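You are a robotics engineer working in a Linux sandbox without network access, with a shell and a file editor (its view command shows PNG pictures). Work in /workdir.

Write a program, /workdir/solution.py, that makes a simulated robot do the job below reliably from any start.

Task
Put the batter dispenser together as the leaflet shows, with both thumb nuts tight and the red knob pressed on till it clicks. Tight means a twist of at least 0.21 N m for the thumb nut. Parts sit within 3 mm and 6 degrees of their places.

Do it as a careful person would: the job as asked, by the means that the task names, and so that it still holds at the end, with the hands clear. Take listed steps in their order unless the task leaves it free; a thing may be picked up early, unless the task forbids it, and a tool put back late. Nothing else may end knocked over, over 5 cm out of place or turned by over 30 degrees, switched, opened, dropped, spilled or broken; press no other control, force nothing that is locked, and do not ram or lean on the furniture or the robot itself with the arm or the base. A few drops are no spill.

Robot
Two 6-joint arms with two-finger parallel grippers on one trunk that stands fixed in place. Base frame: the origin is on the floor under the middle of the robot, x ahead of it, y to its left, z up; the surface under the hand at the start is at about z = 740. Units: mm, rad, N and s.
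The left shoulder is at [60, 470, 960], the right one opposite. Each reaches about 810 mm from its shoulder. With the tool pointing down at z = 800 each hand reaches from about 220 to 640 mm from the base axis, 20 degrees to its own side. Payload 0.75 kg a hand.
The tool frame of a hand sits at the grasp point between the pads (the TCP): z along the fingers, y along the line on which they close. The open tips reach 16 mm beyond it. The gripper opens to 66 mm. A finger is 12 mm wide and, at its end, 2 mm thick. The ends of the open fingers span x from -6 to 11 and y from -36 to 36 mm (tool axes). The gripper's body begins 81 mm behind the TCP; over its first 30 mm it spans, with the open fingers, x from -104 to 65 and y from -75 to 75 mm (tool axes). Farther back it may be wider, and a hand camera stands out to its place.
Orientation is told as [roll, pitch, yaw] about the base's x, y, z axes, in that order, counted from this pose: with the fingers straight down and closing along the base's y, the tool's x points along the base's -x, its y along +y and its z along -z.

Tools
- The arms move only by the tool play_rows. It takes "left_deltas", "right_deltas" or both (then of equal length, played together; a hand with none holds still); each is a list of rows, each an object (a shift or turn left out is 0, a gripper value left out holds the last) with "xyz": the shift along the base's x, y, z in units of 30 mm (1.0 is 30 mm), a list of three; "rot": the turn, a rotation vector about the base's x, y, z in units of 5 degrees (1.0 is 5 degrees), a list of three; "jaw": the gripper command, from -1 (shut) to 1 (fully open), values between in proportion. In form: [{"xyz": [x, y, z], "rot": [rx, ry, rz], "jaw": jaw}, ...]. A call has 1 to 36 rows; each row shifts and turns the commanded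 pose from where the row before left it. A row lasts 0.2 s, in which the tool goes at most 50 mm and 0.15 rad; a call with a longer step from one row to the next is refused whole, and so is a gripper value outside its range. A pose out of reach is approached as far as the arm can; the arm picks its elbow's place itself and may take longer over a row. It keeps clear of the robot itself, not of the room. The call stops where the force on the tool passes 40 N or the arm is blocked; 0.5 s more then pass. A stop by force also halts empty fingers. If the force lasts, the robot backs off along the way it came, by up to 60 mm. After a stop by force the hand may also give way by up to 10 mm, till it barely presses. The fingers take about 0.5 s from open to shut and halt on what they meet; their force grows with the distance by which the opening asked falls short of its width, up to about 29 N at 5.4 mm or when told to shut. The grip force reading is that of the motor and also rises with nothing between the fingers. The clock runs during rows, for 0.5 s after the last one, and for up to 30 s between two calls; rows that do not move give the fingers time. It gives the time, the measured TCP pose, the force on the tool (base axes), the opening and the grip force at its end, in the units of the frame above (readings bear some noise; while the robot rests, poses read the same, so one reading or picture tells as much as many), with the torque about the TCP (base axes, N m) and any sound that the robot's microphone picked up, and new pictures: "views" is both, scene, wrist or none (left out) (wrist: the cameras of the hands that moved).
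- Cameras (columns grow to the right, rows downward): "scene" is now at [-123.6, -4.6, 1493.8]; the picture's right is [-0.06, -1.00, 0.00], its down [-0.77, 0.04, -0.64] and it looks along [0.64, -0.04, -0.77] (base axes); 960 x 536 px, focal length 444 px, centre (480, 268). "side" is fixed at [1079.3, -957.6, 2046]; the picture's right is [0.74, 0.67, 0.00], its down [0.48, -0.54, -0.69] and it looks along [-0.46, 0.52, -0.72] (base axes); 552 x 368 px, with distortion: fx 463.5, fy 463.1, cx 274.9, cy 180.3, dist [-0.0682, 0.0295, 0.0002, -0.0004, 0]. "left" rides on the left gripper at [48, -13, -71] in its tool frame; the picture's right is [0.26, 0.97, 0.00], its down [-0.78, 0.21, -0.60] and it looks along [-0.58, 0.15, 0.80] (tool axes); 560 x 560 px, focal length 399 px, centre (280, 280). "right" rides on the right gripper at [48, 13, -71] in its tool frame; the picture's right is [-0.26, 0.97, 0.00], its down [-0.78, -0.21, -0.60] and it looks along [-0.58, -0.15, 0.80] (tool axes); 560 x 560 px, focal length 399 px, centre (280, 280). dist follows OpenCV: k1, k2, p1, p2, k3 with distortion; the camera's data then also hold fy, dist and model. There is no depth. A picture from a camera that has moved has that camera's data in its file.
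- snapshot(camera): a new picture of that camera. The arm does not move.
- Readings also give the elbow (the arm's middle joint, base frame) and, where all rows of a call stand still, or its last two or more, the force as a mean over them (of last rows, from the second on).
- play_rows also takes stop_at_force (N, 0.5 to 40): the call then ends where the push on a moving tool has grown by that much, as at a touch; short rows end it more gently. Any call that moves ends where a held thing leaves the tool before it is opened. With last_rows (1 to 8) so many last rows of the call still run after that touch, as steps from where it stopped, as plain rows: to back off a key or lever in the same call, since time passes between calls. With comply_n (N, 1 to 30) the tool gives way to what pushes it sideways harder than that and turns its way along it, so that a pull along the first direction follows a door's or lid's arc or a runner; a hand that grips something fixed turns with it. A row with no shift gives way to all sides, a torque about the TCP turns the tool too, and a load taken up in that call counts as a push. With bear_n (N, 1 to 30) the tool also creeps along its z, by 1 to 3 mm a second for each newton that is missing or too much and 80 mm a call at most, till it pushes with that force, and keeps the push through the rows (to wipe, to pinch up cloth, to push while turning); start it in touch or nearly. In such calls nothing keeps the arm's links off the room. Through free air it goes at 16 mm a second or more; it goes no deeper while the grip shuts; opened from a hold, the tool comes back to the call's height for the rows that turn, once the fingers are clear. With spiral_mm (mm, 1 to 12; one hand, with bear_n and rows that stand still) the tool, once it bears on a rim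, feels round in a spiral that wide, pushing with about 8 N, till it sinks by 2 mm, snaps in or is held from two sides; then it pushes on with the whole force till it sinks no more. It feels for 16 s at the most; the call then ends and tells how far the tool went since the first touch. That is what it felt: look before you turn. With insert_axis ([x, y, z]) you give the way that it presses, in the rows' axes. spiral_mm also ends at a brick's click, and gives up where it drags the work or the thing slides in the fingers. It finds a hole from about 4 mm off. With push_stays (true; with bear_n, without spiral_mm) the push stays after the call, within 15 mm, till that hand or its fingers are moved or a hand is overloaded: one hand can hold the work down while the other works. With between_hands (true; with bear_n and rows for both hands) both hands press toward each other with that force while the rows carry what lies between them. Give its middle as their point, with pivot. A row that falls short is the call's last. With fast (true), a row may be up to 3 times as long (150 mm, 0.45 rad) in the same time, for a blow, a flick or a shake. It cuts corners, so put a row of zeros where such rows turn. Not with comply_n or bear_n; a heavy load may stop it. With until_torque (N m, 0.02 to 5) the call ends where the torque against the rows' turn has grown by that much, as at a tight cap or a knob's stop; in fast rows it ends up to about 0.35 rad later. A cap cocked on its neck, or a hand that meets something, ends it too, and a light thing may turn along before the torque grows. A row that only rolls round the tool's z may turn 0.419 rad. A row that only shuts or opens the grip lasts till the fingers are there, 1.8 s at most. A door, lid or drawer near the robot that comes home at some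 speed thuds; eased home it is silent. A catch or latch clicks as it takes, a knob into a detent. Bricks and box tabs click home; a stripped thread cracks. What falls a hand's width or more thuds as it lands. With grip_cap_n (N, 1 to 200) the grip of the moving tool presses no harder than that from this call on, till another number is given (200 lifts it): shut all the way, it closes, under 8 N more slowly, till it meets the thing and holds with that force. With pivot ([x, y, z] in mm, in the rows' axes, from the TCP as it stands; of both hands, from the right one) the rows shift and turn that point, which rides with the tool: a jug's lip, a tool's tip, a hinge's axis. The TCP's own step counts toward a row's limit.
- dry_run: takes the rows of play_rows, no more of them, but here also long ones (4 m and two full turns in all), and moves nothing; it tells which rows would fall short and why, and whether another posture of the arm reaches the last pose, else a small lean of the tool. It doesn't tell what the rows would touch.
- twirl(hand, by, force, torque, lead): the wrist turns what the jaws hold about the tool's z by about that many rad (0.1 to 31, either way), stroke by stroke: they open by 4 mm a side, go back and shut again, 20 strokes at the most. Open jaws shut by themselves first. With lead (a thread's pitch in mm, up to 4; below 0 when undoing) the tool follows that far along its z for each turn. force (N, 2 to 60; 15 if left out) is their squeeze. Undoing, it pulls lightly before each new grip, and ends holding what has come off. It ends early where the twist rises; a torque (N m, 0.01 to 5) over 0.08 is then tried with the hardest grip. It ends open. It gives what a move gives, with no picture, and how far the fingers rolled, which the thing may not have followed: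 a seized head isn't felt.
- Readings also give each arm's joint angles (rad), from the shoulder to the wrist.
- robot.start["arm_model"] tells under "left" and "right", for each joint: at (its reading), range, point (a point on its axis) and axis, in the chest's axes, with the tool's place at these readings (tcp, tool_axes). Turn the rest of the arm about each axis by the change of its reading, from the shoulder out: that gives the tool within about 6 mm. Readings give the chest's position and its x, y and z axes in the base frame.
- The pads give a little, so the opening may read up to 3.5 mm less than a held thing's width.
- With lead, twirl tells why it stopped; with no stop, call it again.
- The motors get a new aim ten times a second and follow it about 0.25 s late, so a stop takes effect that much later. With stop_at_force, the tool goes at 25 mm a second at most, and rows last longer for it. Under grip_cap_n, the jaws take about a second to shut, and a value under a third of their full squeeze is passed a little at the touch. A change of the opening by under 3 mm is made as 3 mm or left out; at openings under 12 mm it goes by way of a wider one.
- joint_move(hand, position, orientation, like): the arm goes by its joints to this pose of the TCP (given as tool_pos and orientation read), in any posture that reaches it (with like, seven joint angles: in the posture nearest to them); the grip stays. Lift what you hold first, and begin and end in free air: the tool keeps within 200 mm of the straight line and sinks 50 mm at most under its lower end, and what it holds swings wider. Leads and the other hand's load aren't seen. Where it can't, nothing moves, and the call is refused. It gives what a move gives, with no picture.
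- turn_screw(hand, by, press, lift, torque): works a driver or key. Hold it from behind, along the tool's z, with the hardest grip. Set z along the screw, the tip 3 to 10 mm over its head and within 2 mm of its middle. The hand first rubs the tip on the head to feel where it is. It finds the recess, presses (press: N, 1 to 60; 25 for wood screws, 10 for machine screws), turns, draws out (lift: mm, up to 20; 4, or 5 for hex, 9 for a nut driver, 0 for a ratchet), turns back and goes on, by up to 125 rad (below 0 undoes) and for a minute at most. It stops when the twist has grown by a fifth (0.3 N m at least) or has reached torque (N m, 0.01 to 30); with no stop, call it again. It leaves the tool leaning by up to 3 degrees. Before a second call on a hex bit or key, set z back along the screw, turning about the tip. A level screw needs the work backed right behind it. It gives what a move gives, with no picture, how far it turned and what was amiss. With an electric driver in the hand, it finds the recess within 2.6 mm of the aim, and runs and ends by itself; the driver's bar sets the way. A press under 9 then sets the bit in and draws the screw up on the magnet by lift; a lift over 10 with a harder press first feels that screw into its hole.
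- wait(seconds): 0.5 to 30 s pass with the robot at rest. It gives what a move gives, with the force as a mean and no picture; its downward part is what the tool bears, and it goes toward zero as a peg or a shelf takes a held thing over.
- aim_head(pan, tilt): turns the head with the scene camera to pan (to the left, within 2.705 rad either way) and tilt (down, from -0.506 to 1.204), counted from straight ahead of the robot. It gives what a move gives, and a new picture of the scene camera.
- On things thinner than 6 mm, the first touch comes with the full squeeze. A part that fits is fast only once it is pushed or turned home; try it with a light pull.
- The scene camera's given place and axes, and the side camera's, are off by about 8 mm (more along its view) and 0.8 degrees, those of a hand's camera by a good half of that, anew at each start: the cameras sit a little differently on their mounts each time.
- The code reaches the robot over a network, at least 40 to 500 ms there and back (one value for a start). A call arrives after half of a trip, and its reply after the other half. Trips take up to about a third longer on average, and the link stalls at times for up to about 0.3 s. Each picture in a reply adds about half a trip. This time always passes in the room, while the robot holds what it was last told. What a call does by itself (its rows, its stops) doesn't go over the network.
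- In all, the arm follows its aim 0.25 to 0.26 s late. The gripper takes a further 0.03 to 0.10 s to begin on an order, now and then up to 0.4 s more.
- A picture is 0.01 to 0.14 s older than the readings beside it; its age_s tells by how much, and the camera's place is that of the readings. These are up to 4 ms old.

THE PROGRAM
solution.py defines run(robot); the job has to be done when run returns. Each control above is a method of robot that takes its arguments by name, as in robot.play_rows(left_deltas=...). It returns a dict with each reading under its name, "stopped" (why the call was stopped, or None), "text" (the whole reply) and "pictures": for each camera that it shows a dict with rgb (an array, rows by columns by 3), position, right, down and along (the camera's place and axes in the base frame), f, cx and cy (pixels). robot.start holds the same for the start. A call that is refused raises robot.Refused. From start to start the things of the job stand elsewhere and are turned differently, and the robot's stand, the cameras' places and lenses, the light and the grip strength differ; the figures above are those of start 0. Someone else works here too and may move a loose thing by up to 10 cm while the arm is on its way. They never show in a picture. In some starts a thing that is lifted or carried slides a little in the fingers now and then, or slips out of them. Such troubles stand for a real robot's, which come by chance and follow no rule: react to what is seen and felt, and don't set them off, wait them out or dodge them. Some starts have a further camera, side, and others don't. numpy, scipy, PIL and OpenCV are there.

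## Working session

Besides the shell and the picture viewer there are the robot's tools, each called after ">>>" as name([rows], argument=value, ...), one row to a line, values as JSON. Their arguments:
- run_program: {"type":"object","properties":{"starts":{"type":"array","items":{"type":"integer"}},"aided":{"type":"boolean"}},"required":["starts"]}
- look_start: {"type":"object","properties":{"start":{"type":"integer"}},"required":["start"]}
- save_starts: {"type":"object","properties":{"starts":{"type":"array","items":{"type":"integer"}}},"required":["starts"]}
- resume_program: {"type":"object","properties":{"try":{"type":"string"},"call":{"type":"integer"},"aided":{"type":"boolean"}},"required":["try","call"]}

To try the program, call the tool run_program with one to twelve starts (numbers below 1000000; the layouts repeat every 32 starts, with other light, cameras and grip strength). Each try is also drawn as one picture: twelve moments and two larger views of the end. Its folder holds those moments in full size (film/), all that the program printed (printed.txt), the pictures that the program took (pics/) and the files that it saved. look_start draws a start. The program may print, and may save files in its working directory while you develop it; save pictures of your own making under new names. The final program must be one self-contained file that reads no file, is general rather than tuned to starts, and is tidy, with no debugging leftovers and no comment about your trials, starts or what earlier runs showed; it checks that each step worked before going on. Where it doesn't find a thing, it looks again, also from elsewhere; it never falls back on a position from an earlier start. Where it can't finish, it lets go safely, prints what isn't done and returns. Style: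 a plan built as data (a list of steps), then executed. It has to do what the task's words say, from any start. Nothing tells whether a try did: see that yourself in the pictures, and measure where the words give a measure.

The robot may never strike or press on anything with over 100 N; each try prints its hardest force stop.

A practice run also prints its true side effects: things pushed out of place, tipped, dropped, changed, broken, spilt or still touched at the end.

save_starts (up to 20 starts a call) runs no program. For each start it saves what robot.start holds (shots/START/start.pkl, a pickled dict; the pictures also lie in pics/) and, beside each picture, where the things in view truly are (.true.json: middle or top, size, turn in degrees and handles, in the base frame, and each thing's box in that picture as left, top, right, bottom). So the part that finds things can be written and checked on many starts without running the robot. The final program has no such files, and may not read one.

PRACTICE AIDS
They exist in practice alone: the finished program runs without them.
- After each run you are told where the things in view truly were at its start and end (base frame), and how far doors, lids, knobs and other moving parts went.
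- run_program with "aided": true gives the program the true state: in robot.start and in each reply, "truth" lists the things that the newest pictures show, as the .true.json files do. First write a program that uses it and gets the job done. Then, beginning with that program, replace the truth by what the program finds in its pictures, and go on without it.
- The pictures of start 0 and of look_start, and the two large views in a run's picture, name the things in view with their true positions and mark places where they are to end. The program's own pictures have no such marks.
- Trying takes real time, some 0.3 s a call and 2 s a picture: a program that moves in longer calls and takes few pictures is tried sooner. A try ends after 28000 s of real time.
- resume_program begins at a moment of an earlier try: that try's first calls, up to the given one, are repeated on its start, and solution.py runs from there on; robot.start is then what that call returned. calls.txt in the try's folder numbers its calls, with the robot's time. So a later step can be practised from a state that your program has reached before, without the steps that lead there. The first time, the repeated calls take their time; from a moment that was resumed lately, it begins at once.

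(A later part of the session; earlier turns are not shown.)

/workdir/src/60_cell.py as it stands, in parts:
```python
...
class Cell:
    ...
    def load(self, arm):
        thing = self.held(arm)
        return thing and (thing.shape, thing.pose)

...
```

```bash
cd /workdir; awk -F'[][]' '$2>=60' runs/033_start46/notes.txt | grep -v maybe | cut -c1-200
```

```text
[68] workplace [40.05 99.05  0.81] 0.76 0.38
[68] leaflet -16.0
[68] found base 0.79 [461.58 -13.41 758.84  41.72   0.36]
[68] found bar 0.78 [281.88 -32.73 749.22  90.05  14.93]
[68] found funnel 0.74 [504.65 230.33 801.19  80.97   0.26]
[68] found cup 0.87 [344.46 200.21 761.74  -0.     0.08]
[68] found rod 0.78 [ 434.68 -269.5   816.49   -0.      0.57]
[68] found post 0.71 [ 530.1  -195.07  829.66   -0.54    0.07]
[68] found post 0.65 [ 529.7  -269.78  829.77   -0.91    0.35]
[68] found knob 0.9 [ 252.12 -220.5   752.59   90.38    3.  ]
[68] found nut 0.87 [371.2  127.19 756.77 178.95   3.41]
[68] found nut 0.85 [280.87 195.42 757.46  -0.02   2.34]
[68] found ring 0.82 [ 467.78 -141.7   753.83    0.03   26.12]
[68] found spring 0.7 [ 474.39 -313.69  761.88   -0.01    2.68]
[75] found spring 0.65 [ 475.14 -313.46  762.59   -0.      0.95]
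[75] sought spring [ 474.39 -313.69  761.88] 3 True
[75] DONE find the parts
[75] room cup 2.97 2.97
[75] room post inf inf
[75] room post 0.98 0.98
[75] room funnel 0.54 0.54
[75] room rod 4.7 5.49
[75] room spring 4.4 17.92
[75] relay spring 3.6 right [ 306.  -168.   747.5    0.     0. ] 5
[79] refit spring 1 [-0.53  0.51  0.53  2.39 -0.27  0.01] [0.14 0.48 0.91 0.59 0.5  3.18] 0.8 347
[82] gripped spring 13.9 [ 0.28  0.4   1.49  0.1  -0.08 -0.12]
[84] refit spring 1.7 [-0.25 -0.68 -0.47  0.53 -2.19 -0.09] [0.49 0.42 1.   1.   0.73 1.3 ] 0.82 91
[87] refit spring 1 [-0.13 -0.47 -0.08  0.32 -0.66 -0.05] [0.39 0.33 0.77 0.83 0.65 1.  ] 0.72 88
[99] found spring 0.68 [ 304.44 -167.95  761.64    0.01    1.26]
[99] sought spring [ 305.5  -168.42  762.35] 3 True
[99] room ring 3.57 inf
[99] relay ring 9.1 right [ 349.94 -124.    739.7     0.      0.  ] 11
[102] refit ring 1 [ 1.36 -0.13 -0.03 -0.19 -1.    0.49] [0.39 0.28 0.51 0.67 1.53 2.87] 0.86 244
[108] gripped ring 25.4 [-0.92 -0.06  0.44 -0.17  0.1   0.03]
[110] refit ring 1.7 [ 0.25 -0.99  0.35  0.17  0.44 -0.11] [0.21 0.16 0.42 0.97 0.61 1.08] 0.81 168
[113] refit ring 1 [ 0.51 -0.87 -0.16  0.08 -0.15 -0.03] [0.2  0.15 0.4  0.79 0.62 0.86] 0.81 168
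[124] found ring 0.75 [ 349.19 -124.48  749.33  -89.83    1.78]
[124] sought ring [ 349.99 -123.26  748.92] 3 True
[124] room bar 7.05 7.36
[124] room nut 2.33 2.75
[124] room nut 2.38 2.8
[124] room knob 3.93 4.12
[124] DONE move the parts that would be shut in
[124] carry cup left 2.97 [-0.   -2.55 24.57] 10.0
[127] refit cup 1 [ 1.26 -0.36 -0.56 -0.07  0.22  0.  ] [0.12 0.19 0.31 0.4  0.48 2.2 ] 0.84 280
[131] gripped cup 50.2 [-0.97  0.46 -0.24  0.05  0.06 -0.21]
[133] refit cup 1.7 [ 0.55  0.22 -0.24 -0.13 -0.2   0.02] [0.11 0.1  0.21 0.4  0.29 1.29] 0.81 227
[143] refit base 1 [ 0.45  0.11 -0.34  0.05  0.01 -0.06] [0.12 0.15 0.15 0.12 0.11 0.12] 0.67 620
[143] refit cup 1.0 [ 0.01  0.14 -0.25  0.   -0.1   0.  ] [0.09 0.09 0.14 0.33 0.26 0.99] 0.71 581
[143]   lined [ 0.04  0.3   0.42 -0.01 -0.01 -0.03] [ 0.04  0.13 -0.08 -0.11  0.28  0.02] [0.08 0.07 0.14 0.29 0.21 0.99]
[145] hover [-0.14 -0.38  3.62 -0.18 -0.07 -0.02]
[146] peck [-0.12 -0.39 -3.21 -0.07  0.06 -0.02] [-8.8  7.9  2.1]
[148] refit base 1 [ 0.47  0.05 -0.05 -0.    0.01  0.06] [0.2  0.22 0.41 0.15 0.14 0.33] 0.67 57
[148] refit cup 1.7 [ 0.54  0.76  0.52  0.01 -0.02  0.  ] [0.1  0.1  0.19 0.4  0.29 1.29] 0.78 228
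[148]   lined [ 0.02  0.07  0.05 -0.01  0.    0.02] [-0.01  0.77  0.02  0.04 -0.02  0.01] [0.07 0.07 0.14 0.3  0.21 0.99]
[148] sits cup True [-0.24 -1.18  0.04 -0.31 -0.19 -0.28]
[151] refit base 1 [-0.73  0.    0.44 -0.02 -0.02  0.05] [0.15 0.19 0.31 0.14 0.14 0.17] 0.82 109
[151] refit cup 1.7 [-0.98 -1.43  0.51 -0.22 -0.04  0.  ] [0.16 0.09 0.28 0.45 0.42 3.73] 0.81 281
[151]   lined [-0.08  0.08  0.2  -0.   -0.01  0.03] [-0.01  0.    0.02 -0.01  0.03  0.  ] [0.12 0.06 0.21 0.33 0.31 2.2 ]
[151] sits cup True [-0.17 -1.57 -0.12 -0.21  0.02 -0.08]
[151] DONE set the cup in the low ring
[151] carry post left inf [ 8.21  0.   78.56] 40.0
[151] relay post 27.16 right [451.63  87.63 745.95 -45.    90.  ] 15
[154] refit post 1 [ 0.65 -1.05  0.2   0.04  0.1   0.92] [1.35 0.21 0.25 0.17 0.66 0.95] 0.82 215
[157] gripped post 10.8 [ 0.02  0.6   0.46 -0.1   0.1   0.18]
[159] refit post 4 [ 1.76 -1.27 -2.33  0.57 -2.62 -0.26] [3.27 0.5  3.07 0.73 2.94 0.9 ] 0.71 78
[159] TROUBLE the post cannot be set down
[163] refit post 1 [-0.08 -0.38  0.07  0.19 -0.72 -0.25] [0.92 0.23 0.9  0.45 1.55 0.48] 0.83 81
[174] found post 0.79 [ 373.62 -233.52  754.16  -90.42   90.12]
[174] sought post [ 373.59 -233.03  756.74] 3 True
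[174] carry post left inf [ 8.21  0.   78.56] 40.0
[174] relay post 26.76 right [451.63  87.63 745.95 -45.    90.  ] 15
[177] refit post 1 [ 0.47  1.33 -0.59  4.92  0.07  0.04] [0.26 0.14 1.12 0.85 0.65 0.18] 0.83 199
[182] gripped post 10.8 [ 0.99  0.63  1.81 -0.17 -0.2  -0.11]
[184] refit post 1.7 [ 0.4  -0.48 -0.44 -0.17 -1.22 -0.02] [1.51 0.29 1.46 0.62 2.13 0.61] 0.77 80
[188] refit post 4 [-0.1  -0.78 -0.13 -0.08 -1.59 -0.8 ] [3.23 0.43 3.06 0.85 2.91 0.76] 0.83 85
[201] found post 0.69 [395.12  30.75 746.58 -45.43  89.94]
[201] sought post [395.94  31.88 748.74] 3 True
[201] carry post left 10.43 [  0.    10.12 105.46] 60.0
[203] refit post 3 [ 1.51 -0.96 -1.28 -3.   -4.1   0.18] [0.26 0.32 1.2  1.56 1.52 0.31] 0.84 179
[206] gripped post 10.8 [ 0.04  1.18  1.64  0.06 -0.11  0.08]
[208] refit post 4 [ 1.31  0.84 -1.85  0.18 -4.27 -0.02] [3.44 0.45 2.7  0.99 3.15 0.8 ] 0.77 63
[216] refit base 1 [ 0.45 -0.2   0.1   0.04 -0.11  0.2 ] [0.18 0.57 0.35 0.13 0.12 0.26] 0.68 404
[216] refit post 1.0 [-1.46 -0.28  1.37 -0.06  2.38  0.38] [0.43 0.23 0.32 0.51 0.51 0.42] 0.71 554
[216]   lined [-0.1  -0.19  0.03  0.02 -0.06  0.05] [-0.21 -0.08  0.2   0.1   0.6   0.08] [0.62 0.25 0.72 0.51 0.59 0.46]
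[220] refit base 1 [ 0.2  -0.05  0.1   0.01 -0.05  0.05] [0.17 0.56 0.34 0.13 0.12 0.25] 0.7 402
[220] refit post 1.0 [-0.09  0.26  0.79 -0.1  -0.25  0.29] [0.43 0.25 0.32 0.49 0.52 0.43] 0.71 556
[220]   lined [-0.28 -0.05  0.08  0.01 -0.04  0.02] [ 0.23  0.33 -0.21 -0.11  0.12  0.29] [0.63 0.25 0.73 0.5  0.58 0.45]
[224] hover [-0.19  0.28  2.56  0.05  0.08 -0.11]
[225] peck [ 1.98 -1.76 -0.13 -0.19 -0.24 -0.17] [-6.6  9.6  1.2]
[226] scrub [ 1.55 -0.2  -0.12 -0.06 -0.38  0.04] [-3.9  3.7  1.1]
[230] refit base 1 [-0.01  0.   -0.09 -0.01 -0.02 -0.01] [0.18 0.56 0.35 0.13 0.12 0.26] 0.69 386
[230] refit post 1.0 [-0.01  0.41  0.06 -0.14  0.51  0.46] [0.45 0.22 0.32 0.49 0.49 0.41] 0.69 544
[230]   lined [-0.22 -0.05 -0.02  0.01 -0.03 -0.02] [ 0.08  0.38 -0.29 -0.13  0.16  0.37] [0.63 0.24 0.72 0.5  0.56 0.43]
[234] hover [ 0.13  0.24  2.75  0.04  0.08 -0.09]
[235] peck [ 0.61 -0.36 -0.76  0.23 -0.38 -0.29] [ 1.4 -3.1  1.8]
[236] scrub [ 0.53  0.01 -0.53  0.12 -0.32 -0.18] [ 4.  -5.8 -0.1]
[240] refit base 1 [ 0.24  0.13  0.05 -0.01 -0.02 -0.02] [0.18 0.56 0.35 0.13 0.12 0.25] 0.69 394
[240] refit post 1.0 [-1.01  0.35 -0.19 -0.28  0.26  0.6 ] [0.46 0.22 0.31 0.49 0.49 0.41] 0.69 559
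[240]   lined [-0.2  -0.12 -0.07  0.   -0.03 -0.02] [-0.1   0.38 -0.33 -0.22  0.32  0.39] [0.63 0.24 0.71 0.5  0.57 0.44]
[244] hover [ 0.5   0.73  2.31  0.16 -0.06 -0.06]
[245] peck [ 0.88 -0.34  0.64  0.2  -0.31 -0.17] [ 1.7 -3.9  2.9]
[246] scrub [ 1.11 -2.25  0.25 -0.11 -0.18 -0.26] [-4.9  6.1  1.6]
[248] refit base 1 [0. 0. 0. 0. 0. 0.] [1.   1.   0.7  0.15 0.15 0.4 ] 0.0 0
[251] TROUBLE the base is not where it was
[252] STOPPED left None
[252] TROUBLE the left arm was stopped on its way
[258] refit base 2 [-0.13 -0.43 -0.43 -0.    0.05 -0.28] [0.21 0.25 0.39 0.13 0.13 0.12] 0.82 901
[261] STOPPED left None
[261] TROUBLE the left arm was stopped on its way
[267] refit post 4 [ 1.57  1.85 -3.34 -0.33 -2.57  0.59] [3.49 0.38 2.56 0.9  3.02 0.84] 0.7 64
[279] found post 0.69 [375.26 162.5  754.02 -89.25  89.93]
[279] sought post [374.19 161.36 756.11] 3 True
[279] carry post left 11.94 [  0.    10.12 105.46] 60.0
[282] refit post 1 [ 0.97 -1.09  0.07 -4.26  0.12  0.04] [0.34 0.12 1.1  0.83 0.64 0.17] 0.81 175
[287] gripped post 11.2 [-1.05 -0.37 -0.27  0.03 -0.07  0.19]
[289] refit post 4 [ 1.24  1.63 -2.54 -0.01 -3.91  0.7 ] [3.46 0.41 2.6  0.99 3.15 0.81] 0.75 62
[298] refit base 1 [ 0.42  0.55  0.39  0.   -0.02  0.12] [0.18 0.57 0.34 0.13 0.12 0.25] 0.67 406
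[298] refit post 1.0 [-1.3  -0.1   2.25 -0.17  2.63  0.78] [0.42 0.23 0.33 0.51 0.52 0.42] 0.72 539
[298]   lined [-0.32 -0.08 -0.04  0.01 -0.04  0.09] [-0.25  0.16  0.08  0.01  0.83  0.45] [0.61 0.26 0.72 0.52 0.62 0.46]
[302] refit base 1 [ 0.28  0.04  0.04 -0.01  0.01 -0.02] [0.18 0.57 0.35 0.13 0.12 0.25] 0.68 396
[302] refit post 4 [4.25 1.18 3.3  0.44 0.51 0.63] [0.68 0.27 0.35 0.77 0.73 0.59] 0.71 540
[302]   lined [-0.04  0.    0.02  0.   -0.01  0.  ] [ 0.3   0.61 -0.48 -0.24 -0.19  0.48] [0.66 0.28 0.79 0.5  0.58 0.47]
[306] refit base 1 [ 0.06  0.04 -0.03 -0.    0.    0.02] [0.18 0.57 0.35 0.13 0.12 0.25] 0.7 392
[306] refit post 1.0 [-0.32  0.2   0.73  0.01 -0.03  0.44] [0.54 0.23 0.37 0.51 0.5  0.42] 0.65 559
[306]   lined [-0.24  0.1   0.13  0.01 -0.02  0.02] [ 0.44  0.26 -0.07  0.07  0.3   0.17] [0.66 0.24 0.74 0.51 0.57 0.45]
[310] hover [ 0.24 -0.02  3.19  0.1  -0.14 -0.01]
[311] peck [-0.27 -0.2  -5.55 -0.   -0.03  0.02] [-2.   2.6 -1.6]
[312] peck [-0.13 -1.35 -5.62 -0.17 -0.15 -0.05] [-9.4 12.6  0.1]
[319] TROUBLE the post did not reach its seat
[325] refit base 1 [ 0.47 -0.06 -0.12 -0.    0.   -0.04] [0.18 0.57 0.35 0.13 0.12 0.25] 0.71 399
[325] refit post 10 [-6.7   0.81 -2.38  0.78  2.89  0.7 ] [0.58 0.37 0.36 0.75 0.72 0.65] 0.74 556
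[325]   lined [-0.11 -0.01  0.02  0.   -0.02 -0.02] [ 0.19  0.43 -0.35 -0.15 -0.07  0.41] [0.63 0.26 0.74 0.51 0.58 0.46]
[329] refit base 1 [ 0.03  0.17  0.1  -0.01 -0.    0.01] [0.18 0.56 0.35 0.13 0.12 0.25] 0.68 398
[329] refit post 1.0 [ 0.05  0.32 -0.2   0.04  0.15  0.34] [0.43 0.21 0.3  0.49 0.49 0.41] 0.71 559
[329]   lined [-0.2  -0.04  0.02  0.01 -0.02  0.01] [ 0.16  0.3  -0.32 -0.05 -0.    0.3 ] [0.63 0.23 0.73 0.51 0.57 0.44]
[332] hover [ 0.16 -0.35  2.48 -0.06 -0.    0.05]
[333] peck [ 0.09  1.33 -2.42  0.34 -0.03 -0.19] [-8.5 12.1 -0.7]
[334] peck [-0.21  0.8  -6.79  0.21  0.3  -0.11] [ 5.7 -8.9 -1.4]
[336] refit base 1 [0. 0. 0. 0. 0. 0.] [1.   1.   0.7  0.15 0.15 0.4 ] 0.0 0
[339] TROUBLE the base is not where it was
[343] refit post 4 [ 0.79  1.59 -2.27 -0.2  -2.43  0.67] [3.61 0.45 2.46 0.96 3.22 0.87] 0.65 57
[353] found post 0.79 [351.53 184.76 754.65 -44.54  90.06]
[353] sought post [351.73 181.92 755.2 ] 3 True
```

```bash
cd /workdir; python3 tmp/see.py 033_start46 296-306:post:40:0 323-325:post:40:0
```

```text
(no output)
```

View /workdir/tmp/m.png

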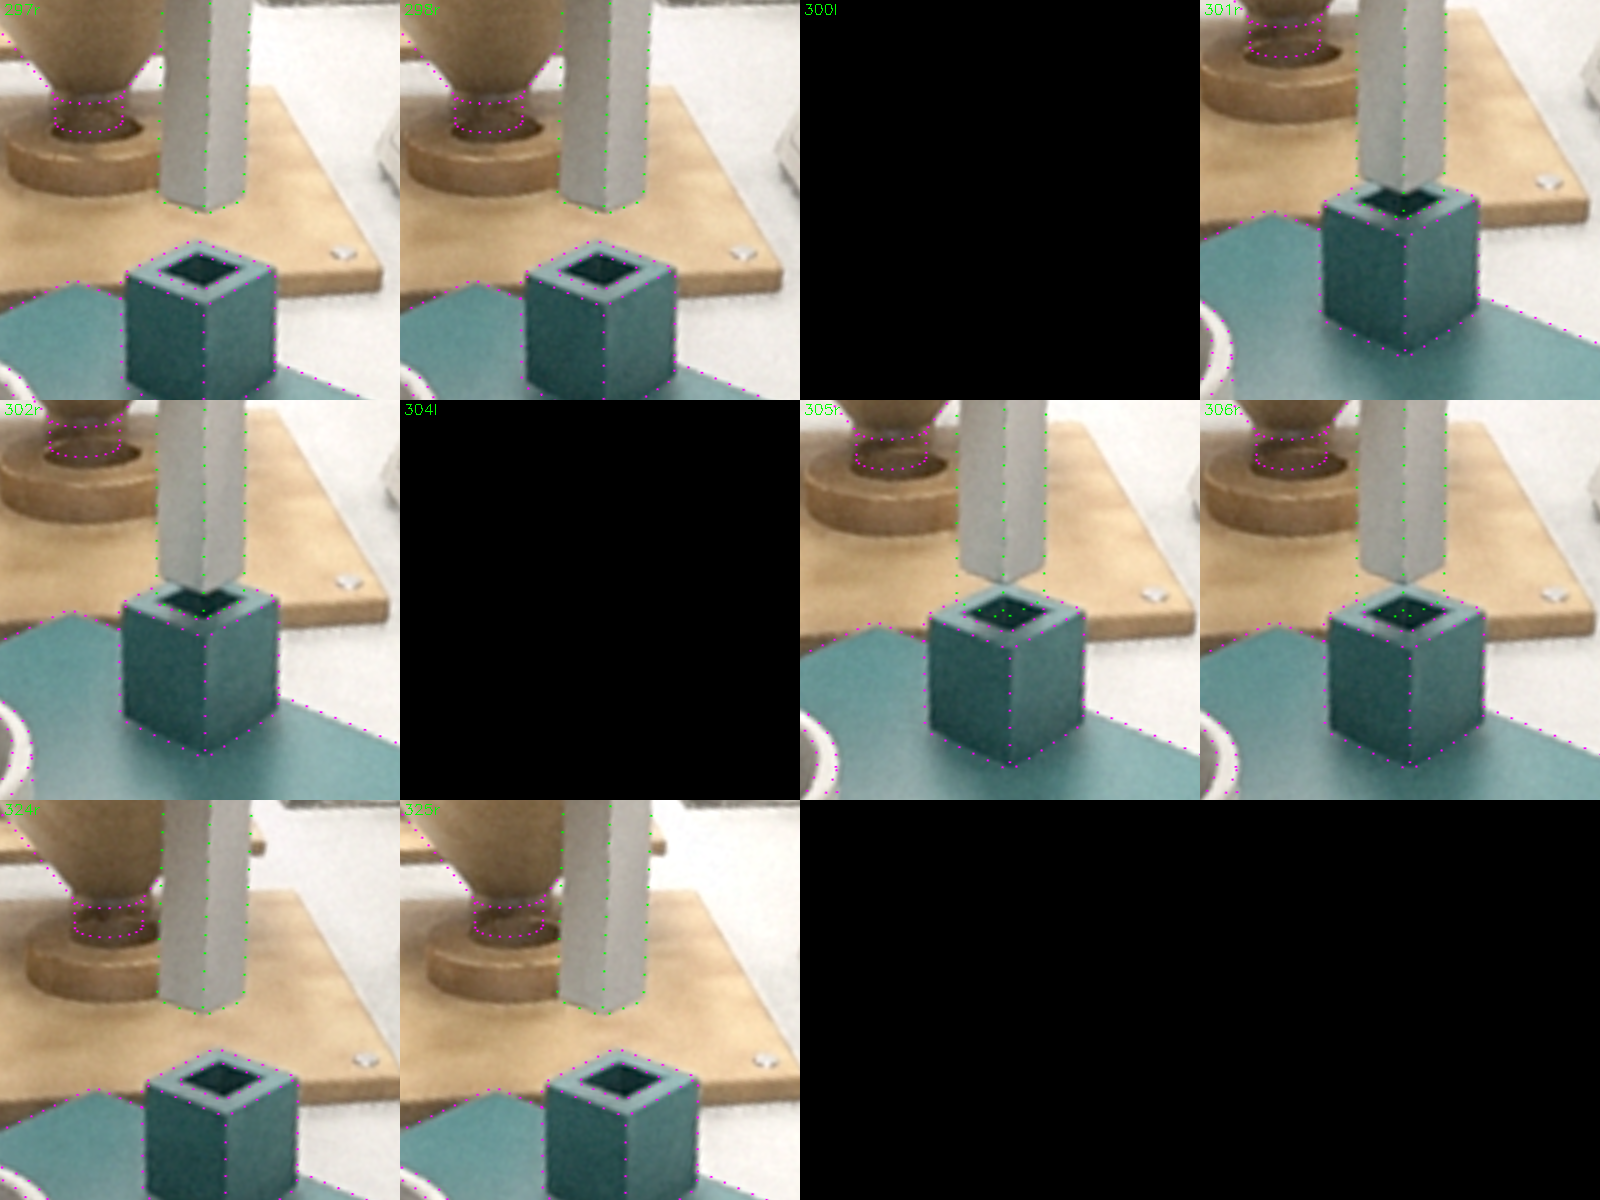

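```bash
cd /workdir; show(){ awk -F'[][]' -v a=$2 -v b=$3 '$2>=a && $2<=b' runs/033_start$1/notes.txt | grep -v maybe | cut -c1-190; }; show 34 520 690; echo ======; show 34 770 830; echo ======; show 36 880 945; echo =====; show 61 790 850
```

```text
[525] turn 26.9 64.42 0.14 [-0.17  0.05 -0.09] 
[530] turn 26.9 63.87 0.14 [-0.46  0.15 -0.07] 
[535] turn 26.9 63.02 0.14 [-0.37  0.07 -0.08] 
[543] refit base 1 [ 0.27 -0.06 -0.07  0.    0.01 -0.07] [0.4  0.43 0.19 0.13 0.12 0.27] 0.68 133
[543] refit nut 1.7 [-0.06 -0.73  0.23 -0.12  0.2   0.  ] [0.13 0.16 0.09 0.57 0.65 5.41] 0.74 560
[543]   lined [ 0.67  0.71 -0.03 -0.04  0.04  0.05] [ 0.53  0.87 -0.24 -0.03 -0.14  0.  ] [0.17 0.31 0.23 0.35 0.4  3.18]
[543] sits nut True [-0.35 -0.78 -3.82 -0.11  0.02 -0.05]
[543] stroke right 5 40.0
[550] turn 26.5 62.31 0.14 [ 0.06 -0.2   0.14] 
[555] turn 26.1 62.24 0.14 [0.06 0.06 0.16] 
[561] turn 26.1 62.51 0.14 [-0.16  0.19 -0.06] 
[566] turn 26.1 62.41 0.14 [ 0.22 -0.2   0.11] 
[573] turn 26.5 62.69 0.14 [-0.2   0.05 -0.05] 
[579] turn 26.5 62.66 0.14 [-0.27  0.26 -0.1 ] 
[584] turn 26.5 62.6 0.14 [-0.16  0.04  0.  ] 
[590] turn 26.9 63.86 0.14 [ 0.13 -0.06  0.15] 
[595] turn 26.9 63.94 0.14 [ 0.1  -0.02  0.1 ] 
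[602] turn 26.9 64.21 0.14 [ 0.07 -0.28  0.16] 
[607] turn 26.9 64.26 0.14 [-0.06 -0.26  0.16] 
[612] turn 26.5 64.27 0.14 [-0.14  0.    0.11] 
[618] turn 26.1 64.24 0.14 [ 0.1  -0.15  0.17] 
[623] turn 26.5 24.05 0.14 [ 0.1  -0.32 -0.12] stopped in row 5 (right hand): the torque grew by the amount
[638] refit nut 1 [-0.61 -1.4  -0.13 -1.24  0.33  0.  ] [0.14 0.13 0.09 0.51 0.46 3.18] 0.76 537
[638] TROUBLE the fingers missed the nut
[647] refit base 2 [-0.35 -1.15 -0.97 -0.03  0.   -0.41] [0.25 0.26 0.21 0.1  0.1  0.17] 0.73 569
[647] stroke right 6 40.0
[653] turn 26.9 74.4 0.14 [-0.21  0.21 -0.09] 
[658] turn 26.5 2.04 0.14 [ 0.05 -0.37 -0.27] stopped in row 3 (right hand): the torque grew by the amount
[665] turn 26.5 23.9 0.25 [-0.02 -0.14  0.  ] stopped in row 18 (right hand): the torque grew by the amoun
[670] turn 26.5 32.12 0.14 [-0.08 -0.44 -0.25] stopped in row 8 (right hand): the torque grew by the amount
[677] turn 26.5 29.67 0.25 [ 0.15 -0.05  0.09] 
[683] turn 26.5 14.97 0.14 [ 0.15 -0.36 -0.15] stopped in row 4 (right hand): the torque grew by the amount
[690] turn 26.9 28.72 0.25 [ 0.04 -0.36  0.26] 
======
[773] turn 26.9 119.93 0.14 [-0.31  0.28 -0.08] 
[779] turn 26.9 122.51 0.14 [-0.36  0.3  -0.07] 
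[784] turn 26.5 122.56 0.14 [-0.34  0.22 -0.05] 
[791] turn 26.5 123.47 0.14 [-0.07  0.3  -0.07] 
[797] turn 26.1 124.08 0.14 [-0.13  0.   -0.09] 
[809] refit nut 4 [ 2.01 18.78  0.08  0.09 -0.55 -0.  ] [ 0.12  0.12  0.12  0.73  0.68 12.73] 0.76 505
[809] TROUBLE the fingers missed the nut
[817] refit base 6 [-0.08 10.4  -1.12  0.02 -0.01 -6.1 ] [0.26 0.27 0.24 0.11 0.11 0.21] 0.72 561
[817] stroke right 9 30.0
[824] turn 26.5 120.71 0.14 [ 0.25 -0.21  0.12] 
[829] turn 26.5 120.62 0.14 [ 0.02 -0.1   0.01] 
======
[885] turn 26.6 120.76 0.14 [-0.19 -0.38  0.13] 
[890] turn 26.4 120.82 0.14 [-0.33 -0.39  0.12] 
[895] turn 26.3 121.12 0.14 [-0.27 -0.41  0.17] 
[900] turn 26.2 120.89 0.14 [ 0.28  0.13 -0.08] 
[906] turn 26.2 18.9 0.14 [-0.42 -0.17 -0.04] stopped in row 5 (left hand): the torque grew by the amount 
[920] refit nut 1 [ 0.02 -0.16  0.18  0.56  0.78 -0.  ] [0.1  0.14 0.11 0.62 0.68 3.18] 0.71 549
[920] TROUBLE the fingers missed the nut
[929] refit base 2 [-0.28 -0.29  0.07 -0.    0.03  0.  ] [0.23 0.26 0.2  0.1  0.1  0.16] 0.79 536
[929] stroke left 9 10.0
[933] turn 26.9 120.1 0.14 [-0.11  0.09  0.01] 
[939] turn 26.9 119.86 0.14 [-0.43 -0.29  0.07] 
[945] turn 26.9 119.67 0.14 [-0.02 -0.16  0.09] 
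=====
[794] turn 26.8 119.44 0.14 [0.5 0.  0. ] 
[799] turn 26.8 119.27 0.14 [ 0.23 -0.26  0.04] 
[804] turn 26.8 119.45 0.14 [-0.1   0.37  0.05] 
[809] turn 26.8 119.12 0.14 [0.37 0.07 0.09] 
[815] turn 26.8 15.81 0.14 [ 0.15 -0.26 -0.21] stopped in row 4 (right hand): the torque grew by the amount
[830] refit nut 1 [ 0.41 -0.35 -0.69  0.05  0.03 -0.  ] [0.1  0.11 0.09 0.63 0.61 3.18] 0.81 543
[830] TROUBLE the fingers missed the nut
[840] refit base 2 [ 1.03 -0.37 -0.32 -0.    0.03 -0.08] [0.25 0.23 0.16 0.11 0.1  0.19] 0.77 522
[840] stroke right 9 0.0
[844] turn 26.2 5.08 0.14 [ 0.2  -0.26 -0.18] stopped in row 3 (right hand): the torque grew by the amount
[850] turn 26.2 17.58 0.25 [ 0.21 -0.26 -0.24] stopped in row 15 (right hand): the torque grew by the amoun
```

```bash
cd /workdir; cat > tmp/cl.py <<'E'
import pickle,numpy as np,sys
np.set_printoptions(suppress=True,precision=1,linewidth=220)
L=pickle.load(open(f'/workdir/runs/{sys.argv[1]}/log.pkl','rb'))
for c in range(int(sys.argv[2]),int(sys.argv[3])+1):
    r=L[c]; kw=r['kw']; h='left' if 'left_deltas' in kw or kw.get('camera')=='left' else 'right'
    rows=kw.get(h+'_deltas',[]); x=sum((np.array(w.get('xyz',[0,0,0]))*30 for w in rows),np.zeros(3)); t=sum((np.array(w.get('rot',[0,0,0]))*5 for w in rows),np.zeros(3))
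    print(c,r['control'][:4],h[0],len(rows),x,t,[round(w['jaw']*33+33) for w in rows if 'jaw' in w],'->',np.array(r[h+'_tool_pos']),np.degrees(r[h+'_orientation']),r[h+'_gripper_width'],np.array(r[h+'_force']),str(r.get('stopped'))[:70], 'OUT' if 'out of reach' in r['text'] else '')
E
python3 tmp/cl.py 033_start34 619 630; echo; python3 tmp/cl.py 033_start34 780 803; echo; python3 tmp/cl.py 033_start36 902 912; echo;  python3 tmp/cl.py 033_start61 811 822
```

```text
619 play r 3 [0. 0. 0.] [0. 0. 0.] [44] -> [592.2 -56.2 929.6] [  5.6 -41.2   2.1] 44.1 [-6.7 -5.6 -2.2] None 
620 play r 18 [-4.6 -0.8 -1. ] [-3.2 -2.7 64. ] [] -> [588.7 -56.2 930.5] [  2.9 -41.8  67.8] 44.1 [5.2 3.1 0.8] None 
621 play r 5 [ 0.1 -1.3  0.7] [-0.2 -0.   0.3] [] -> [588.3 -57.7 930.3] [  2.7 -41.7  68.4] 44.1 [-5.5 -2.3 -2.4] None 
622 play r 3 [0. 0. 0.] [0. 0. 0.] [0] -> [587.4 -58.2 931.2] [  2.9 -41.4  68.5] 26.5 [-15.3  -7.5  -0.7] None 
623 play r 17 [5.3 0.7 3. ] [  3.5   2.3 -64.3] [] -> [590.6 -53.2 930.2] [  3.9 -40.6  44. ] 26.5 [-3.  -1.   0.1] stopped in row 5 (right hand): the torque grew by the amount asked; th 
624 play r 3 [0. 0. 0.] [0. 0. 0.] [44] -> [590.4 -52.9 930.4] [  3.9 -40.6  44. ] 44.5 [-5.6 -3.3 -2. ] None 
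625 play r 11 [14.9 -5.8 35.6] [ 1.3 -3.2 23.2] [] -> [605.9 -57.5 962. ] [  2.4 -43.2  68.3] 44.5 [-10.6  -4.9  -3.1] None 
626 play r 9 [-13.3   5.  -23.6] [-0.7  0.5  0.3] [] -> [597.1 -56.8 947.1] [  2.4 -43.8  67.7] 44.1 [13.7  6.5  3.8] None 
627 play r 7 [-5.  -0.4 -9. ] [-1.2  0.5  0.3] [] -> [595.  -59.6 947.1] [  2.1 -43.2  67.8] 43.7 [-5.  -3.8  3.9] None 
628 play r 7 [-2.7  1.1 -9.7] [-0.6  0.7  0.3] [] -> [595.9 -58.6 946.9] [  2.4 -43.5  67.1] 44.1 [10.7  4.5 12.1] None 
629 play r 3 [0. 0. 0.] [0. 0. 0.] [0] -> [583.6 -45.2 946.9] [  2.2 -43.3  69.4] 0.0 [ 3.9  2.5 11.8] None 
630 play r 3 [0. 0. 0.] [0. 0. 0.] [44] -> [576.5 -38.3 946.2] [  1.9 -43.2  71.1] 43.3 [-2.7 -0.2 10.6] None 

780 play r 3 [0. 0. 0.] [0. 0. 0.] [44] -> [436.1  -2.7 932.2] [  4.6 -30.2  -9.4] 43.7 [ 5.5 10.9  1. ] None 
781 play r 28 [ 1.8 -4.5  1.8] [ -3.4  -7.9 121. ] [] -> [439.9  -8.6 939.3] [  0.6 -31.9 113.6] 43.7 [-8.6 -8.3 -3. ] None 
782 play r 5 [-1.4  1.1 -3.1] [-0.1  0.1  0.2] [] -> [439.5  -7.8 935.3] [  0.4 -31.8 114. ] 43.7 [-4.3 -2.9 -2.3] None 
783 play r 3 [0. 0. 0.] [0. 0. 0.] [0] -> [439.4  -7.8 935.4] [  0.4 -31.8 113.9] 26.5 [-3.1 -3.  -0.4] None 
784 play r 28 [-1.1  4.7 -0.8] [   3.7    7.7 -121.4] [] -> [434.4  -1.2 931.2] [  4.3 -30.1  -9.5] 26.5 [-0.7  1.3  0.3] None 
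785 play r 3 [0. 0. 0.] [0. 0. 0.] [44] -> [435.4  -0.9 931.3] [  4.6 -30.1  -9.7] 43.7 [ 3.7  5.5 -1.1] None 
786 play r 28 [ 1.6 -4.8  1.6] [ -3.3  -7.7 121.3] [] -> [438.1  -7.2 939. ] [  0.7 -31.7 114. ] 43.7 [-11.1  -9.4  -2.8] None 
787 play r 5 [ 0.7 -0.5  0.8] [ 0.3 -0.2 -0.3] [] -> [439.4  -6.6 935.7] [  0.4 -31.9 113.7] 43.7 [ 1.5  1.2 -0.2] None 
788 play r 5 [-0.2 -0.8  0.4] [-0.1  0.1  0. ] [] -> [439.9  -6.7 936.2] [  0.2 -31.9 113.8] 43.7 [9.6 8.6 1.9] None 
789 play r 5 [-0.5 -0.3 -0.1] [-0.1  0.1  0.1] [] -> [437.6  -9.4 930.5] [  1.3 -31.7 113.3] 43.7 [ 9.8  8.  -0.4] None 
790 play r 3 [0. 0. 0.] [0. 0. 0.] [0] -> [438.5  -9.7 930.9] [  1.4 -31.7 113.1] 26.5 [-3.6 -1.3  0.5] None 
791 play r 28 [-0.2  6.4 -4. ] [   3.7    7.9 -122.4] [] -> [432.5   0.2 927.8] [  5.4 -29.9 -11.3] 26.5 [ 4.   9.5 -0.5] None 
792 play r 3 [0. 0. 0.] [0. 0. 0.] [44] -> [435.4  -1.7 928.4] [  5.4 -30.2 -11.5] 44.5 [ 2.1  2.1 -1.3] None 
793 play r 28 [ 0.7 -5.9  1.1] [ -3.5  -8.  122.4] [] -> [438.7  -9.7 935. ] [  0.9 -31.9 113.3] 44.5 [-9.1 -7.9 -2.8] None 
794 play r 5 [-0.2  1.4  1.2] [-0.  -0.3  0.2] [] -> [440.   -7.3 938.8] [  0.3 -31.7 114.1] 44.5 [-3.3 -3.1  0.8] None 
795 play r 5 [-0.7 -0.1  1.4] [ 0.2 -0.  -0.1] [] -> [438.7  -6.8 936.4] [  0.4 -31.8 113.8] 44.5 [-9.5 -8.7 -3.4] None 
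796 play r 3 [0. 0. 0.] [0. 0. 0.] [0] -> [440.3  -7.4 938.7] [  0.3 -31.9 113.7] 26.1 [-2.  -2.5 -0.1] None 
797 play r 28 [ 0.4  7.4 -3.4] [   4.7    8.3 -123.5] [] -> [429.2   7.2 934.3] [  6.6 -30.4 -12.6] 26.1 [-3.  -1.8  0.4] None 
798 play r 3 [0. 0. 0.] [0. 0. 0.] [44] -> [437.4   1.5 935. ] [  6.5 -30.8 -13.1] 44.1 [ 2.4  6.  -0.2] None 
799 play r 29 [ 0.  -7.7 -0.4] [ -4.6  -8.4 123.6] [] -> [439.3  -7.7 933.5] [  0.8 -31.8 113.7] 44.5 [-1.5 -1.6 -1.5] None 
800 play r 5 [ 0.  -0.5  5. ] [ 0.2 -0.4 -0. ] [] -> [439.4  -8.1 934.6] [  0.5 -31.8 113.7] 44.1 [ 9.6  7.1 -0.1] None 
801 play r 3 [0. 0. 0.] [0. 0. 0.] [0] -> [439.4  -9.2 934.3] [  0.5 -31.6 113.6] 0.0 [-3.1 -2.2 -3.9] None 
802 play r 3 [0. 0. 0.] [0. 0. 0.] [44] -> [438.9  -8.8 934.4] [  0.5 -31.6 113.6] 44.1 [ 4.5  3.7 -1.3] None 
803 play r 9 [-5.  -6.8 39.9] [-0.7 -0.1 -0.1] [] -> [434.4 -14.1 967.6] [  2.  -30.9 112.9] 44.1 [11.5  9.7 -1.1] None 

902 play l 28 [ -4.4   3.6 -10.2] [  4.8  11.7 118.9] [] -> [432.7  39.5 933.1] [ -3.7 -15.3  29. ] 44.2 [-0.4 -0.2  0.7] None 
903 play l 5 [ 0.1 -0.2 -2.6] [ 0.2 -0.1 -0.3] [] -> [433.4  40.8 928.4] [ -3.4 -15.7  28.7] 44.2 [-4.4  6.3 -2.9] None 
904 play l 5 [ 0.  -1.1  1.9] [-0.2 -0.   0.1] [] -> [433.7  40.1 932.7] [ -3.5 -15.8  28.9] 44.2 [-8.6 12.2 -3.8] None 
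905 play l 3 [0. 0. 0.] [0. 0. 0.] [0] -> [433.9  39.2 932.4] [ -3.8 -15.7  28.8] 26.2 [-3.5  4.4 -0.9] None 
906 play l 28 [ 5.2 -4.4  9.8] [  -4.2  -12.9 -119.7] [] -> [434.3  38.6 933.8] [ -5.  -16.5  10.6] 26.2 [-8.6 13.5  0.1] stopped in row 5 (left hand): the torque grew by the amount asked; the 
907 play l 3 [0. 0. 0.] [0. 0. 0.] [44] -> [434.8  38.2 934. ] [ -5.1 -16.6  10.5] 44.2 [-0.7  0.1  0.7] None 
908 play l 10 [ 3.  -7.1 10.9] [-0.   0.9 18.3] [] -> [437.5  30.2 946.8] [ -4.2 -16.2  28.6] 44.2 [-7.2 10.2 -1.3] None 
909 play l 8 [ -3.8   8.3 -12.7] [-0.1  0.7  0.4] [] -> [435.5  36.5 944.8] [ -5.6 -16.3  28.9] 43.7 [-6.9  9.4  3.9] None 
910 play l 7 [ -1.9   1.6 -11.4] [1.1 1.2 0.2] [] -> [436.1  36.1 944.1] [ -5.3 -16.4  28.8] 43.8 [  7.4 -11.5  18.4] None 
911 play l 7 [-1.3  0.9 -4.9] [0.3 0.5 0.1] [] -> [435.6  37.6 943.6] [ -5.  -16.4  28.6] 43.6 [-4.2  3.5 17.8] None 
912 play l 3 [0. 0. 0.] [0. 0. 0.] [0] -> [434.2  38.4 943.1] [ -4.6 -16.1  29. ] 9.2 [-5.2  5.8 18.1] None 

811 play r 28 [-9.6  7.7 -0. ] [  3.2   1.9 119.7] [] -> [ 436.8 -153.2  926.9] [  2.6  -1.1 119.4] 43.9 [4.6 3.2 0.1] None 
812 play r 6 [ 2.6 -1.8 -1.8] [-1.  -0.4  0.3] [] -> [ 438.  -155.9  926.6] [  2.7  -0.1 119.7] 43.9 [-7.2 -5.9 -2.2] None 
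813 play r 5 [ 0.1  1.1 -0.1] [ 0.2 -0.   0. ] [] -> [ 437.9 -155.2  925.5] [  2.8  -0.1 119.8] 43.9 [-6.  -4.3 -3.5] None 
814 play r 3 [0. 0. 0.] [0. 0. 0.] [0] -> [ 437.9 -154.9  925.6] [  2.8  -0.1 119.8] 26.8 [ 3.4  2.3 -0.1] None 
815 play r 28 [ 7.7 -5.9  2.5] [  -2.4   -3.  -120. ] [] -> [ 439.4 -154.8  925.4] [  2.7   0.6 104. ] 26.8 [-2.3 -2.5  0. ] stopped in row 4 (right hand): the torque grew by the amount asked; th 
816 play r 3 [0. 0. 0.] [0. 0. 0.] [44] -> [ 439.2 -155.   925.5] [  2.8   0.6 105. ] 43.9 [-2.1 -2.  -1. ] None 
817 play r 10 [ 8.6 10.4 12.3] [ 1.  -1.5 15.2] [] -> [ 445.9 -144.2  941.6] [  0.7  -0.6 120.5] 43.9 [-4.  -3.9  0.5] None 
818 play r 8 [ -6.5  -9.8 -14.3] [-1.2  1.3 -0.8] [] -> [ 443.2 -145.7  939.7] [  0.   -0.6 119.8] 43.3 [ 8.8  8.7 17.2] None 
819 play r 7 [-2.8 -4.3 -8.3] [-0.9  1.2 -0.1] [] -> [ 441.1 -146.4  939.5] [  0.4  -0.7 119.8] 42.6 [ 1.6  3.9 16.2] None 
820 play r 7 [-0.7 -3.3 -4.6] [-0.5  0.5 -0.1] [] -> [ 441.2 -146.7  939.4] [  0.4  -0.7 119.9] 42.8 [ 8.7 11.4 24. ] None 
821 play r 3 [0. 0. 0.] [0. 0. 0.] [0] -> [ 437.1 -154.9  939.7] [  2.3  -0.3 119.7] 0.0 [-2.4  0.1 31. ] None 
822 play r 3 [0. 0. 0.] [0. 0. 0.] [44] -> [ 440.9 -147.5  939.5] [  0.2  -0.7 120.1] 42.4 [ 3.3  5.8 20.3] None 
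```

```bash
cd /workdir; cat > tmp/st.py <<'E'
import pickle,numpy as np,sys,glob
np.set_printoptions(suppress=True,precision=1,linewidth=220)
for run in sorted(glob.glob(f'/workdir/runs/{sys.argv[1]}*')):
  L=pickle.load(open(f'{run}/log.pkl','rb')); print(run)
  for c,r in enumerate(L):
    if r['control']=='play_rows' and r.get('stopped'):
        h='left' if 'left_deltas' in r['kw'] else 'right'
        for d in range(c+1,min(c+4,len(L))):
            rows=L[d]['kw'].get(h+'_deltas',[]); x=sum((np.array(w.get('xyz',[0,0,0]))*30 for w in rows),np.zeros(3))
            if abs(x).sum()>0:
                print(c,h[0],r['stopped'][8:60],'cmd',x,'got',np.array(L[d][h+'_tool_pos'])-r[h+'_tool_pos']); break
E
python3 tmp/st.py 033_start3[246]; python3 - <<'E'
import pickle
L=pickle.load(open('/workdir/runs/033_start36/log.pkl','rb')); print(L[906]['text'])
E
```

```text
/workdir/runs/033_start32
592 l in row 21 (left hand): the torque grew by the amount cmd [ 14.8 -15.1  13.4] got [ 17.2 -12.1  12.4]
603 l in row 3 (left hand): the torque grew by the amount  cmd [ 3.5 -6.5  4.2] got [ 4.5 -6.4  6.3]
609 l in row 3 (left hand): the torque grew by the amount  cmd [ 2.6 -5.1  6.7] got [ 1.8 -3.7  5.4]
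615 l in row 3 (left hand): the torque grew by the amount  cmd [ 2.8 -4.2  3.8] got [ 3.4 -4.3  0.6]
621 l in row 4 (left hand): the torque grew by the amount  cmd [ 0.8 -4.1  4.1] got [ 0.7 -4.3  2.1]
782 r in row 20 (right hand): the torque grew by the amoun cmd [15.7 11.9  4.7] got [ 9.9 21.4  6.2]
789 r in row 3 (right hand): the torque grew by the amount cmd [ 4.3  3.4 12. ] got [ 3.4  2.8 11.1]
794 r in row 3 (right hand): the torque grew by the amount cmd [3.5 2.2 7.3] got [3.8 2.5 4.7]
800 r in row 3 (right hand): the torque grew by the amount cmd [3.2 1.7 1.6] got [ 3.   1.5 -0.7]
/workdir/runs/033_start34
623 r in row 5 (right hand): the torque grew by the amount cmd [14.9 -5.8 35.6] got [15.3 -4.3 31.8]
658 r in row 3 (right hand): the torque grew by the amount cmd [ 6.  -0.5 13.7] got [ 5.8 -1.2 10.8]
665 r in row 18 (right hand): the torque grew by the amoun cmd [ 5.9 -0.2 12.9] got [ 7.9 -0.9 16.1]
670 r in row 8 (right hand): the torque grew by the amount cmd [ 5.7 -2.3  6.5] got [ 5.1 -1.8  5.4]
683 r in row 4 (right hand): the torque grew by the amount cmd [5.7 1.9 7.5] got [6.9 2.7 4.6]
695 r in row 6 (right hand): the torque grew by the amount cmd [ 4.1 -2.4  1.7] got [ 4.5 -2.5  0.3]
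880 r in row 6 (right hand): the torque grew by the amount cmd [ 8.2  2.8 25.3] got [10.7  5.9 28.2]
908 l in row 6 (left hand): the torque grew by the amount  cmd [ 0.4 -3.9 15.8] got [ 1.1 -5.9 17.1]
913 l in row 4 (left hand): the torque grew by the amount  cmd [ 2.8 -4.5 16.3] got [ 1.9 -4.2 15.7]
920 l in row 2 (left hand): the torque grew by the amount  cmd [ 1.4 -5.  10. ] got [ 0.3 -6.5  7.2]
925 l in row 4 (left hand): the torque grew by the amount  cmd [ 0.9 -3.8  8.2] got [ 0.7 -1.6 11.4]
/workdir/runs/033_start36
760 l in row 4 (left hand): the torque grew by the amount  cmd [  5.9 -13.7   7.3] got [  8.2 -11.5   3.9]
766 l in row 9 (left hand): the torque grew by the amount  cmd [ 0.4 -4.6  1.7] got [ 1.2 -3.4 -1.3]
773 l in row 4 (left hand): the torque grew by the amount  cmd [ 1.2 -5.9  4.6] got [ 1.6 -8.   3.4]
783 l in row 3 (left hand): the torque grew by the amount  cmd [ 1.3 -4.9  4.3] got [ 3.  -5.6  1. ]
788 l in row 3 (left hand): the torque grew by the amount  cmd [-0.4 -2.   2.6] got [-0.5 -2.4 -0.4]
866 l in row 5 (left hand): the torque grew by the amount  cmd [ 3.4 -4.5  6.9] got [ 4.9 -6.   3.6]
906 l in row 5 (left hand): the torque grew by the amount  cmd [ 3.  -7.1 10.9] got [ 3.2 -8.4 13. ]
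990 l in row 3 (left hand): the torque grew by the amount  cmd [ 3.5 -3.8 10.7] got [ 3.7 -4.4 12. ]
1003 l in row 3 (left hand): the torque grew by the amount  cmd [ 4.4 -4.   7.3] got [ 5.1 -3.9  3.6]
1008 l in row 13 (left hand): the torque grew by the amount cmd [ 2.  -2.   4.2] got [ 2.3 -1.   5.2]
1015 l in row 3 (left hand): the torque grew by the amount  cmd [ 1.7 -3.8  4.4] got [ 1.2 -3.9  5.1]
1021 l in row 15 (left hand): the torque grew by the amount cmd [ 0.3 -1.4  4.4] got [ 0.8 -1.   2.1]
time: 2623.6
left_tool_pos: [434.3, 38.6, 933.8]
left_orientation: [-0.087, -0.288, 0.185]
left_force: [-8.6, 13.5, 0.1]
left_wrist_torque: [-0.42, -0.17, -0.04]
left_gripper_width: 26.2
left_finger_force: 30.4
left_joint angles: [0.932, 0.661, 0.0, 1.03, -0.229, 1.251, 1.154]
left_elbow: [198.1, 284.1, 1160.0]
right_tool_pos: [290.9, -415.0, 1029.1]
right_orientation: [-0.019, -0.153, 0.246]
right_force: [-0.7, -0.3, 0.1]
right_wrist_torque: [-0.04, 0.01, 0.01]
right_gripper_width: 66.0
right_finger_force: 0.1
right_joint angles: [0.251, -0.501, 0.0, 2.157, -0.021, 1.333, 0.009]
right_elbow: [-28.9, -492.9, 1251.9]
left joints allow a turn about the tool's z of: [4.189, -1.92]
chest position: [0.1, 0.1, 960.0]
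chest axes: [[1.0, 0.0, -0.0001], [0.0, 1.0, 0.0], [0.0001, 0.0, 1.0]]
head pan, tilt: [-0.131, 0.892]
stopped in row 5 (left hand): the torque grew by the amount asked; the commanded pose is now the measured one
```

```bash
cd /workdir; show(){ awk -F'[][]' -v a=$2 -v b=$3 '$2>=a && $2<=b' runs/033_start$1/notes.txt | grep -v maybe | cut -c1-190; }; for x in "32 808 830 knob" "61 68 90 knob" "39 688 710 nut" "57 712 735 nut" "43 322 345 bar"; do set -- $x; echo "=== $x"; grep "found $4" runs/033_start$1/notes.txt | head -2; show $1 $2 $3 | head -9; done
```

```text
=== 32 808 830 knob
[68] found knob 0.9 [262.84 -66.13 752.73  -0.02   2.87]
[819] found knob 0.88 [ 292.63 -124.05  752.3    -0.      0.54]
[808] refit base 1 [ 0.28 -0.08 -0.14 -0.01  0.01  0.01] [0.41 0.48 0.32 0.13 0.13 0.24] 0.72 178
[808] refit nut 1.7 [-0.43  0.62 -0.21  0.39  0.34 -0.  ] [0.12 0.17 0.15 0.81 0.88 5.41] 0.76 549
[808]   lined [ 0.12  0.14  0.31 -0.03  0.    0.09] [-0.01  0.17 -0.13 -0.26  0.34  0.  ] [0.08 0.28 0.31 0.55 0.59 3.18]
[808] sits nut True [-0.77  0.48 -6.88  0.17  0.68 -0.09]
[808] DONE tighten the second thumb nut
[808] carry knob right 2.79 [-0.72  0.72 20.89] 20.0
[812] refit knob 3 [-9.87  0.14  0.55  1.48  0.84 -0.07] [1.46 1.29 1.43 6.73 7.54 9.55] 0.16 105
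[812] TROUBLE the knob is no longer where it was
[819] found knob 0.88 [ 292.63 -124.05  752.3    -0.      0.54]
=== 61 68 90 knob
[67] found knob 0.92 [545.2   23.66 752.42  -0.     0.34]
[78] found knob 0.87 [563.36 -28.07 753.02  -0.     0.78]
[70] refit knob 1 [0. 0. 0. 0. 0. 0.] [2.   2.   1.5  3.09 3.07 3.18] 0.0 103
[70] TROUBLE the knob is no longer where it was
[72] room cup 3.3 3.3
[72] room post 0.94 0.94
[72] room post 0.47 0.47
[72] room funnel 1.5 1.5
[72] room rod 0.8 0.8
[72] room spring 0.84 1.79
[72] room ring 1.62 1.96
=== 39 688 710 nut
[68] found nut 0.88 [379.9  155.24 757.06  -0.     0.55]
[68] found nut 0.86 [537.15  31.25 748.56 179.4    2.29]
[691] refit nut 1 [0. 0. 0. 0. 0. 0.] [2.   2.   1.5  3.18 3.18 3.18] 0.0 181
[691] TROUBLE the nut is no longer where it was
[700] found nut 0.81 [ 549.14  -59.54  749.06 -179.83    1.78]
[700] sought nut [537.15  31.25 740.  ] 3 True
[705] found nut 0.89 [ 549.22  -59.74  749.01 -179.96    1.75]
[705] sought nut [549.14 -59.54 749.06] 3 True
[705] carry nut right 10.42 [ 1.71  6.4  22.78] 50.0
[709] refit nut 1 [ 0.09  0.94 -0.09 -0.83 -0.31 -0.01] [0.35 0.83 0.31 0.71 0.84 3.18] 0.79 208
=== 57 712 735 nut
[68] found nut 0.88 [313.71 309.81 747.95  -0.03   2.35]
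[68] found nut 0.87 [259.98 -69.83 748.98  -0.01   2.03]
[712] refit base 1 [-0.13  0.07 -0.11 -0.01 -0.01 -0.24] [0.39 0.39 0.24 0.13 0.13 0.24] 0.72 113
[712] refit nut 1.7 [ 0.34 -0.46 -0.27 -1.68  0.09  0.  ] [0.18 0.15 0.17 0.94 1.   5.41] 0.77 334
[712]   lined [-0.14 -0.13 -0.17  0.01 -0.   -0.15] [-0.01  0.03 -0.12  0.63 -0.18  0.  ] [0.18 0.11 0.46 0.62 0.64 3.18]
[712] sits nut True [ 0.28 -0.44 -6.43 -1.06 -0.08  0.16]
[712] DONE tighten the first thumb nut
[712] carry nut right 2.6 [-1.8   1.8  20.57] 10.0
[716] refit nut 3 [-16.61  -8.38   0.48   2.33  -3.     0.08] [1.22 0.84 1.43 4.94 7.36 9.54] 0.08 167
[716] TROUBLE the nut is no longer where it was
[726] found nut 0.86 [ 274.44 -114.63  749.24    0.      1.1 ]
=== 43 322 345 bar
[68] found bar 0.92 [335.29 -17.75 751.74  90.1   35.31]
[334] found bar 0.86 [384.16 -40.35 744.49  93.03   1.62]
[326] refit bar 1 [-1.13  0.82  0.34 -0.04 -0.08 -0.03] [1.23 1.23 1.   0.54 3.14 0.57] 0.13 182
[326] TROUBLE the bar is no longer where it was
[334] found bar 0.86 [384.16 -40.35 744.49  93.03   1.62]
[334] sought bar [335.29 -17.75 740.  ] 3 True
[339] found bar 0.87 [385.8  -42.04 742.33 -87.37   1.48]
[339] sought bar [384.16 -40.35 744.49] 3 True
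[339] carry bar right 7.9 [42.08 -0.   20.7 ] 40.0
[342] refit bar 1 [-1.42  1.68  2.75  0.22  1.73  0.26] [0.09 0.48 0.31 0.2  0.94 0.08] 0.93 292
```

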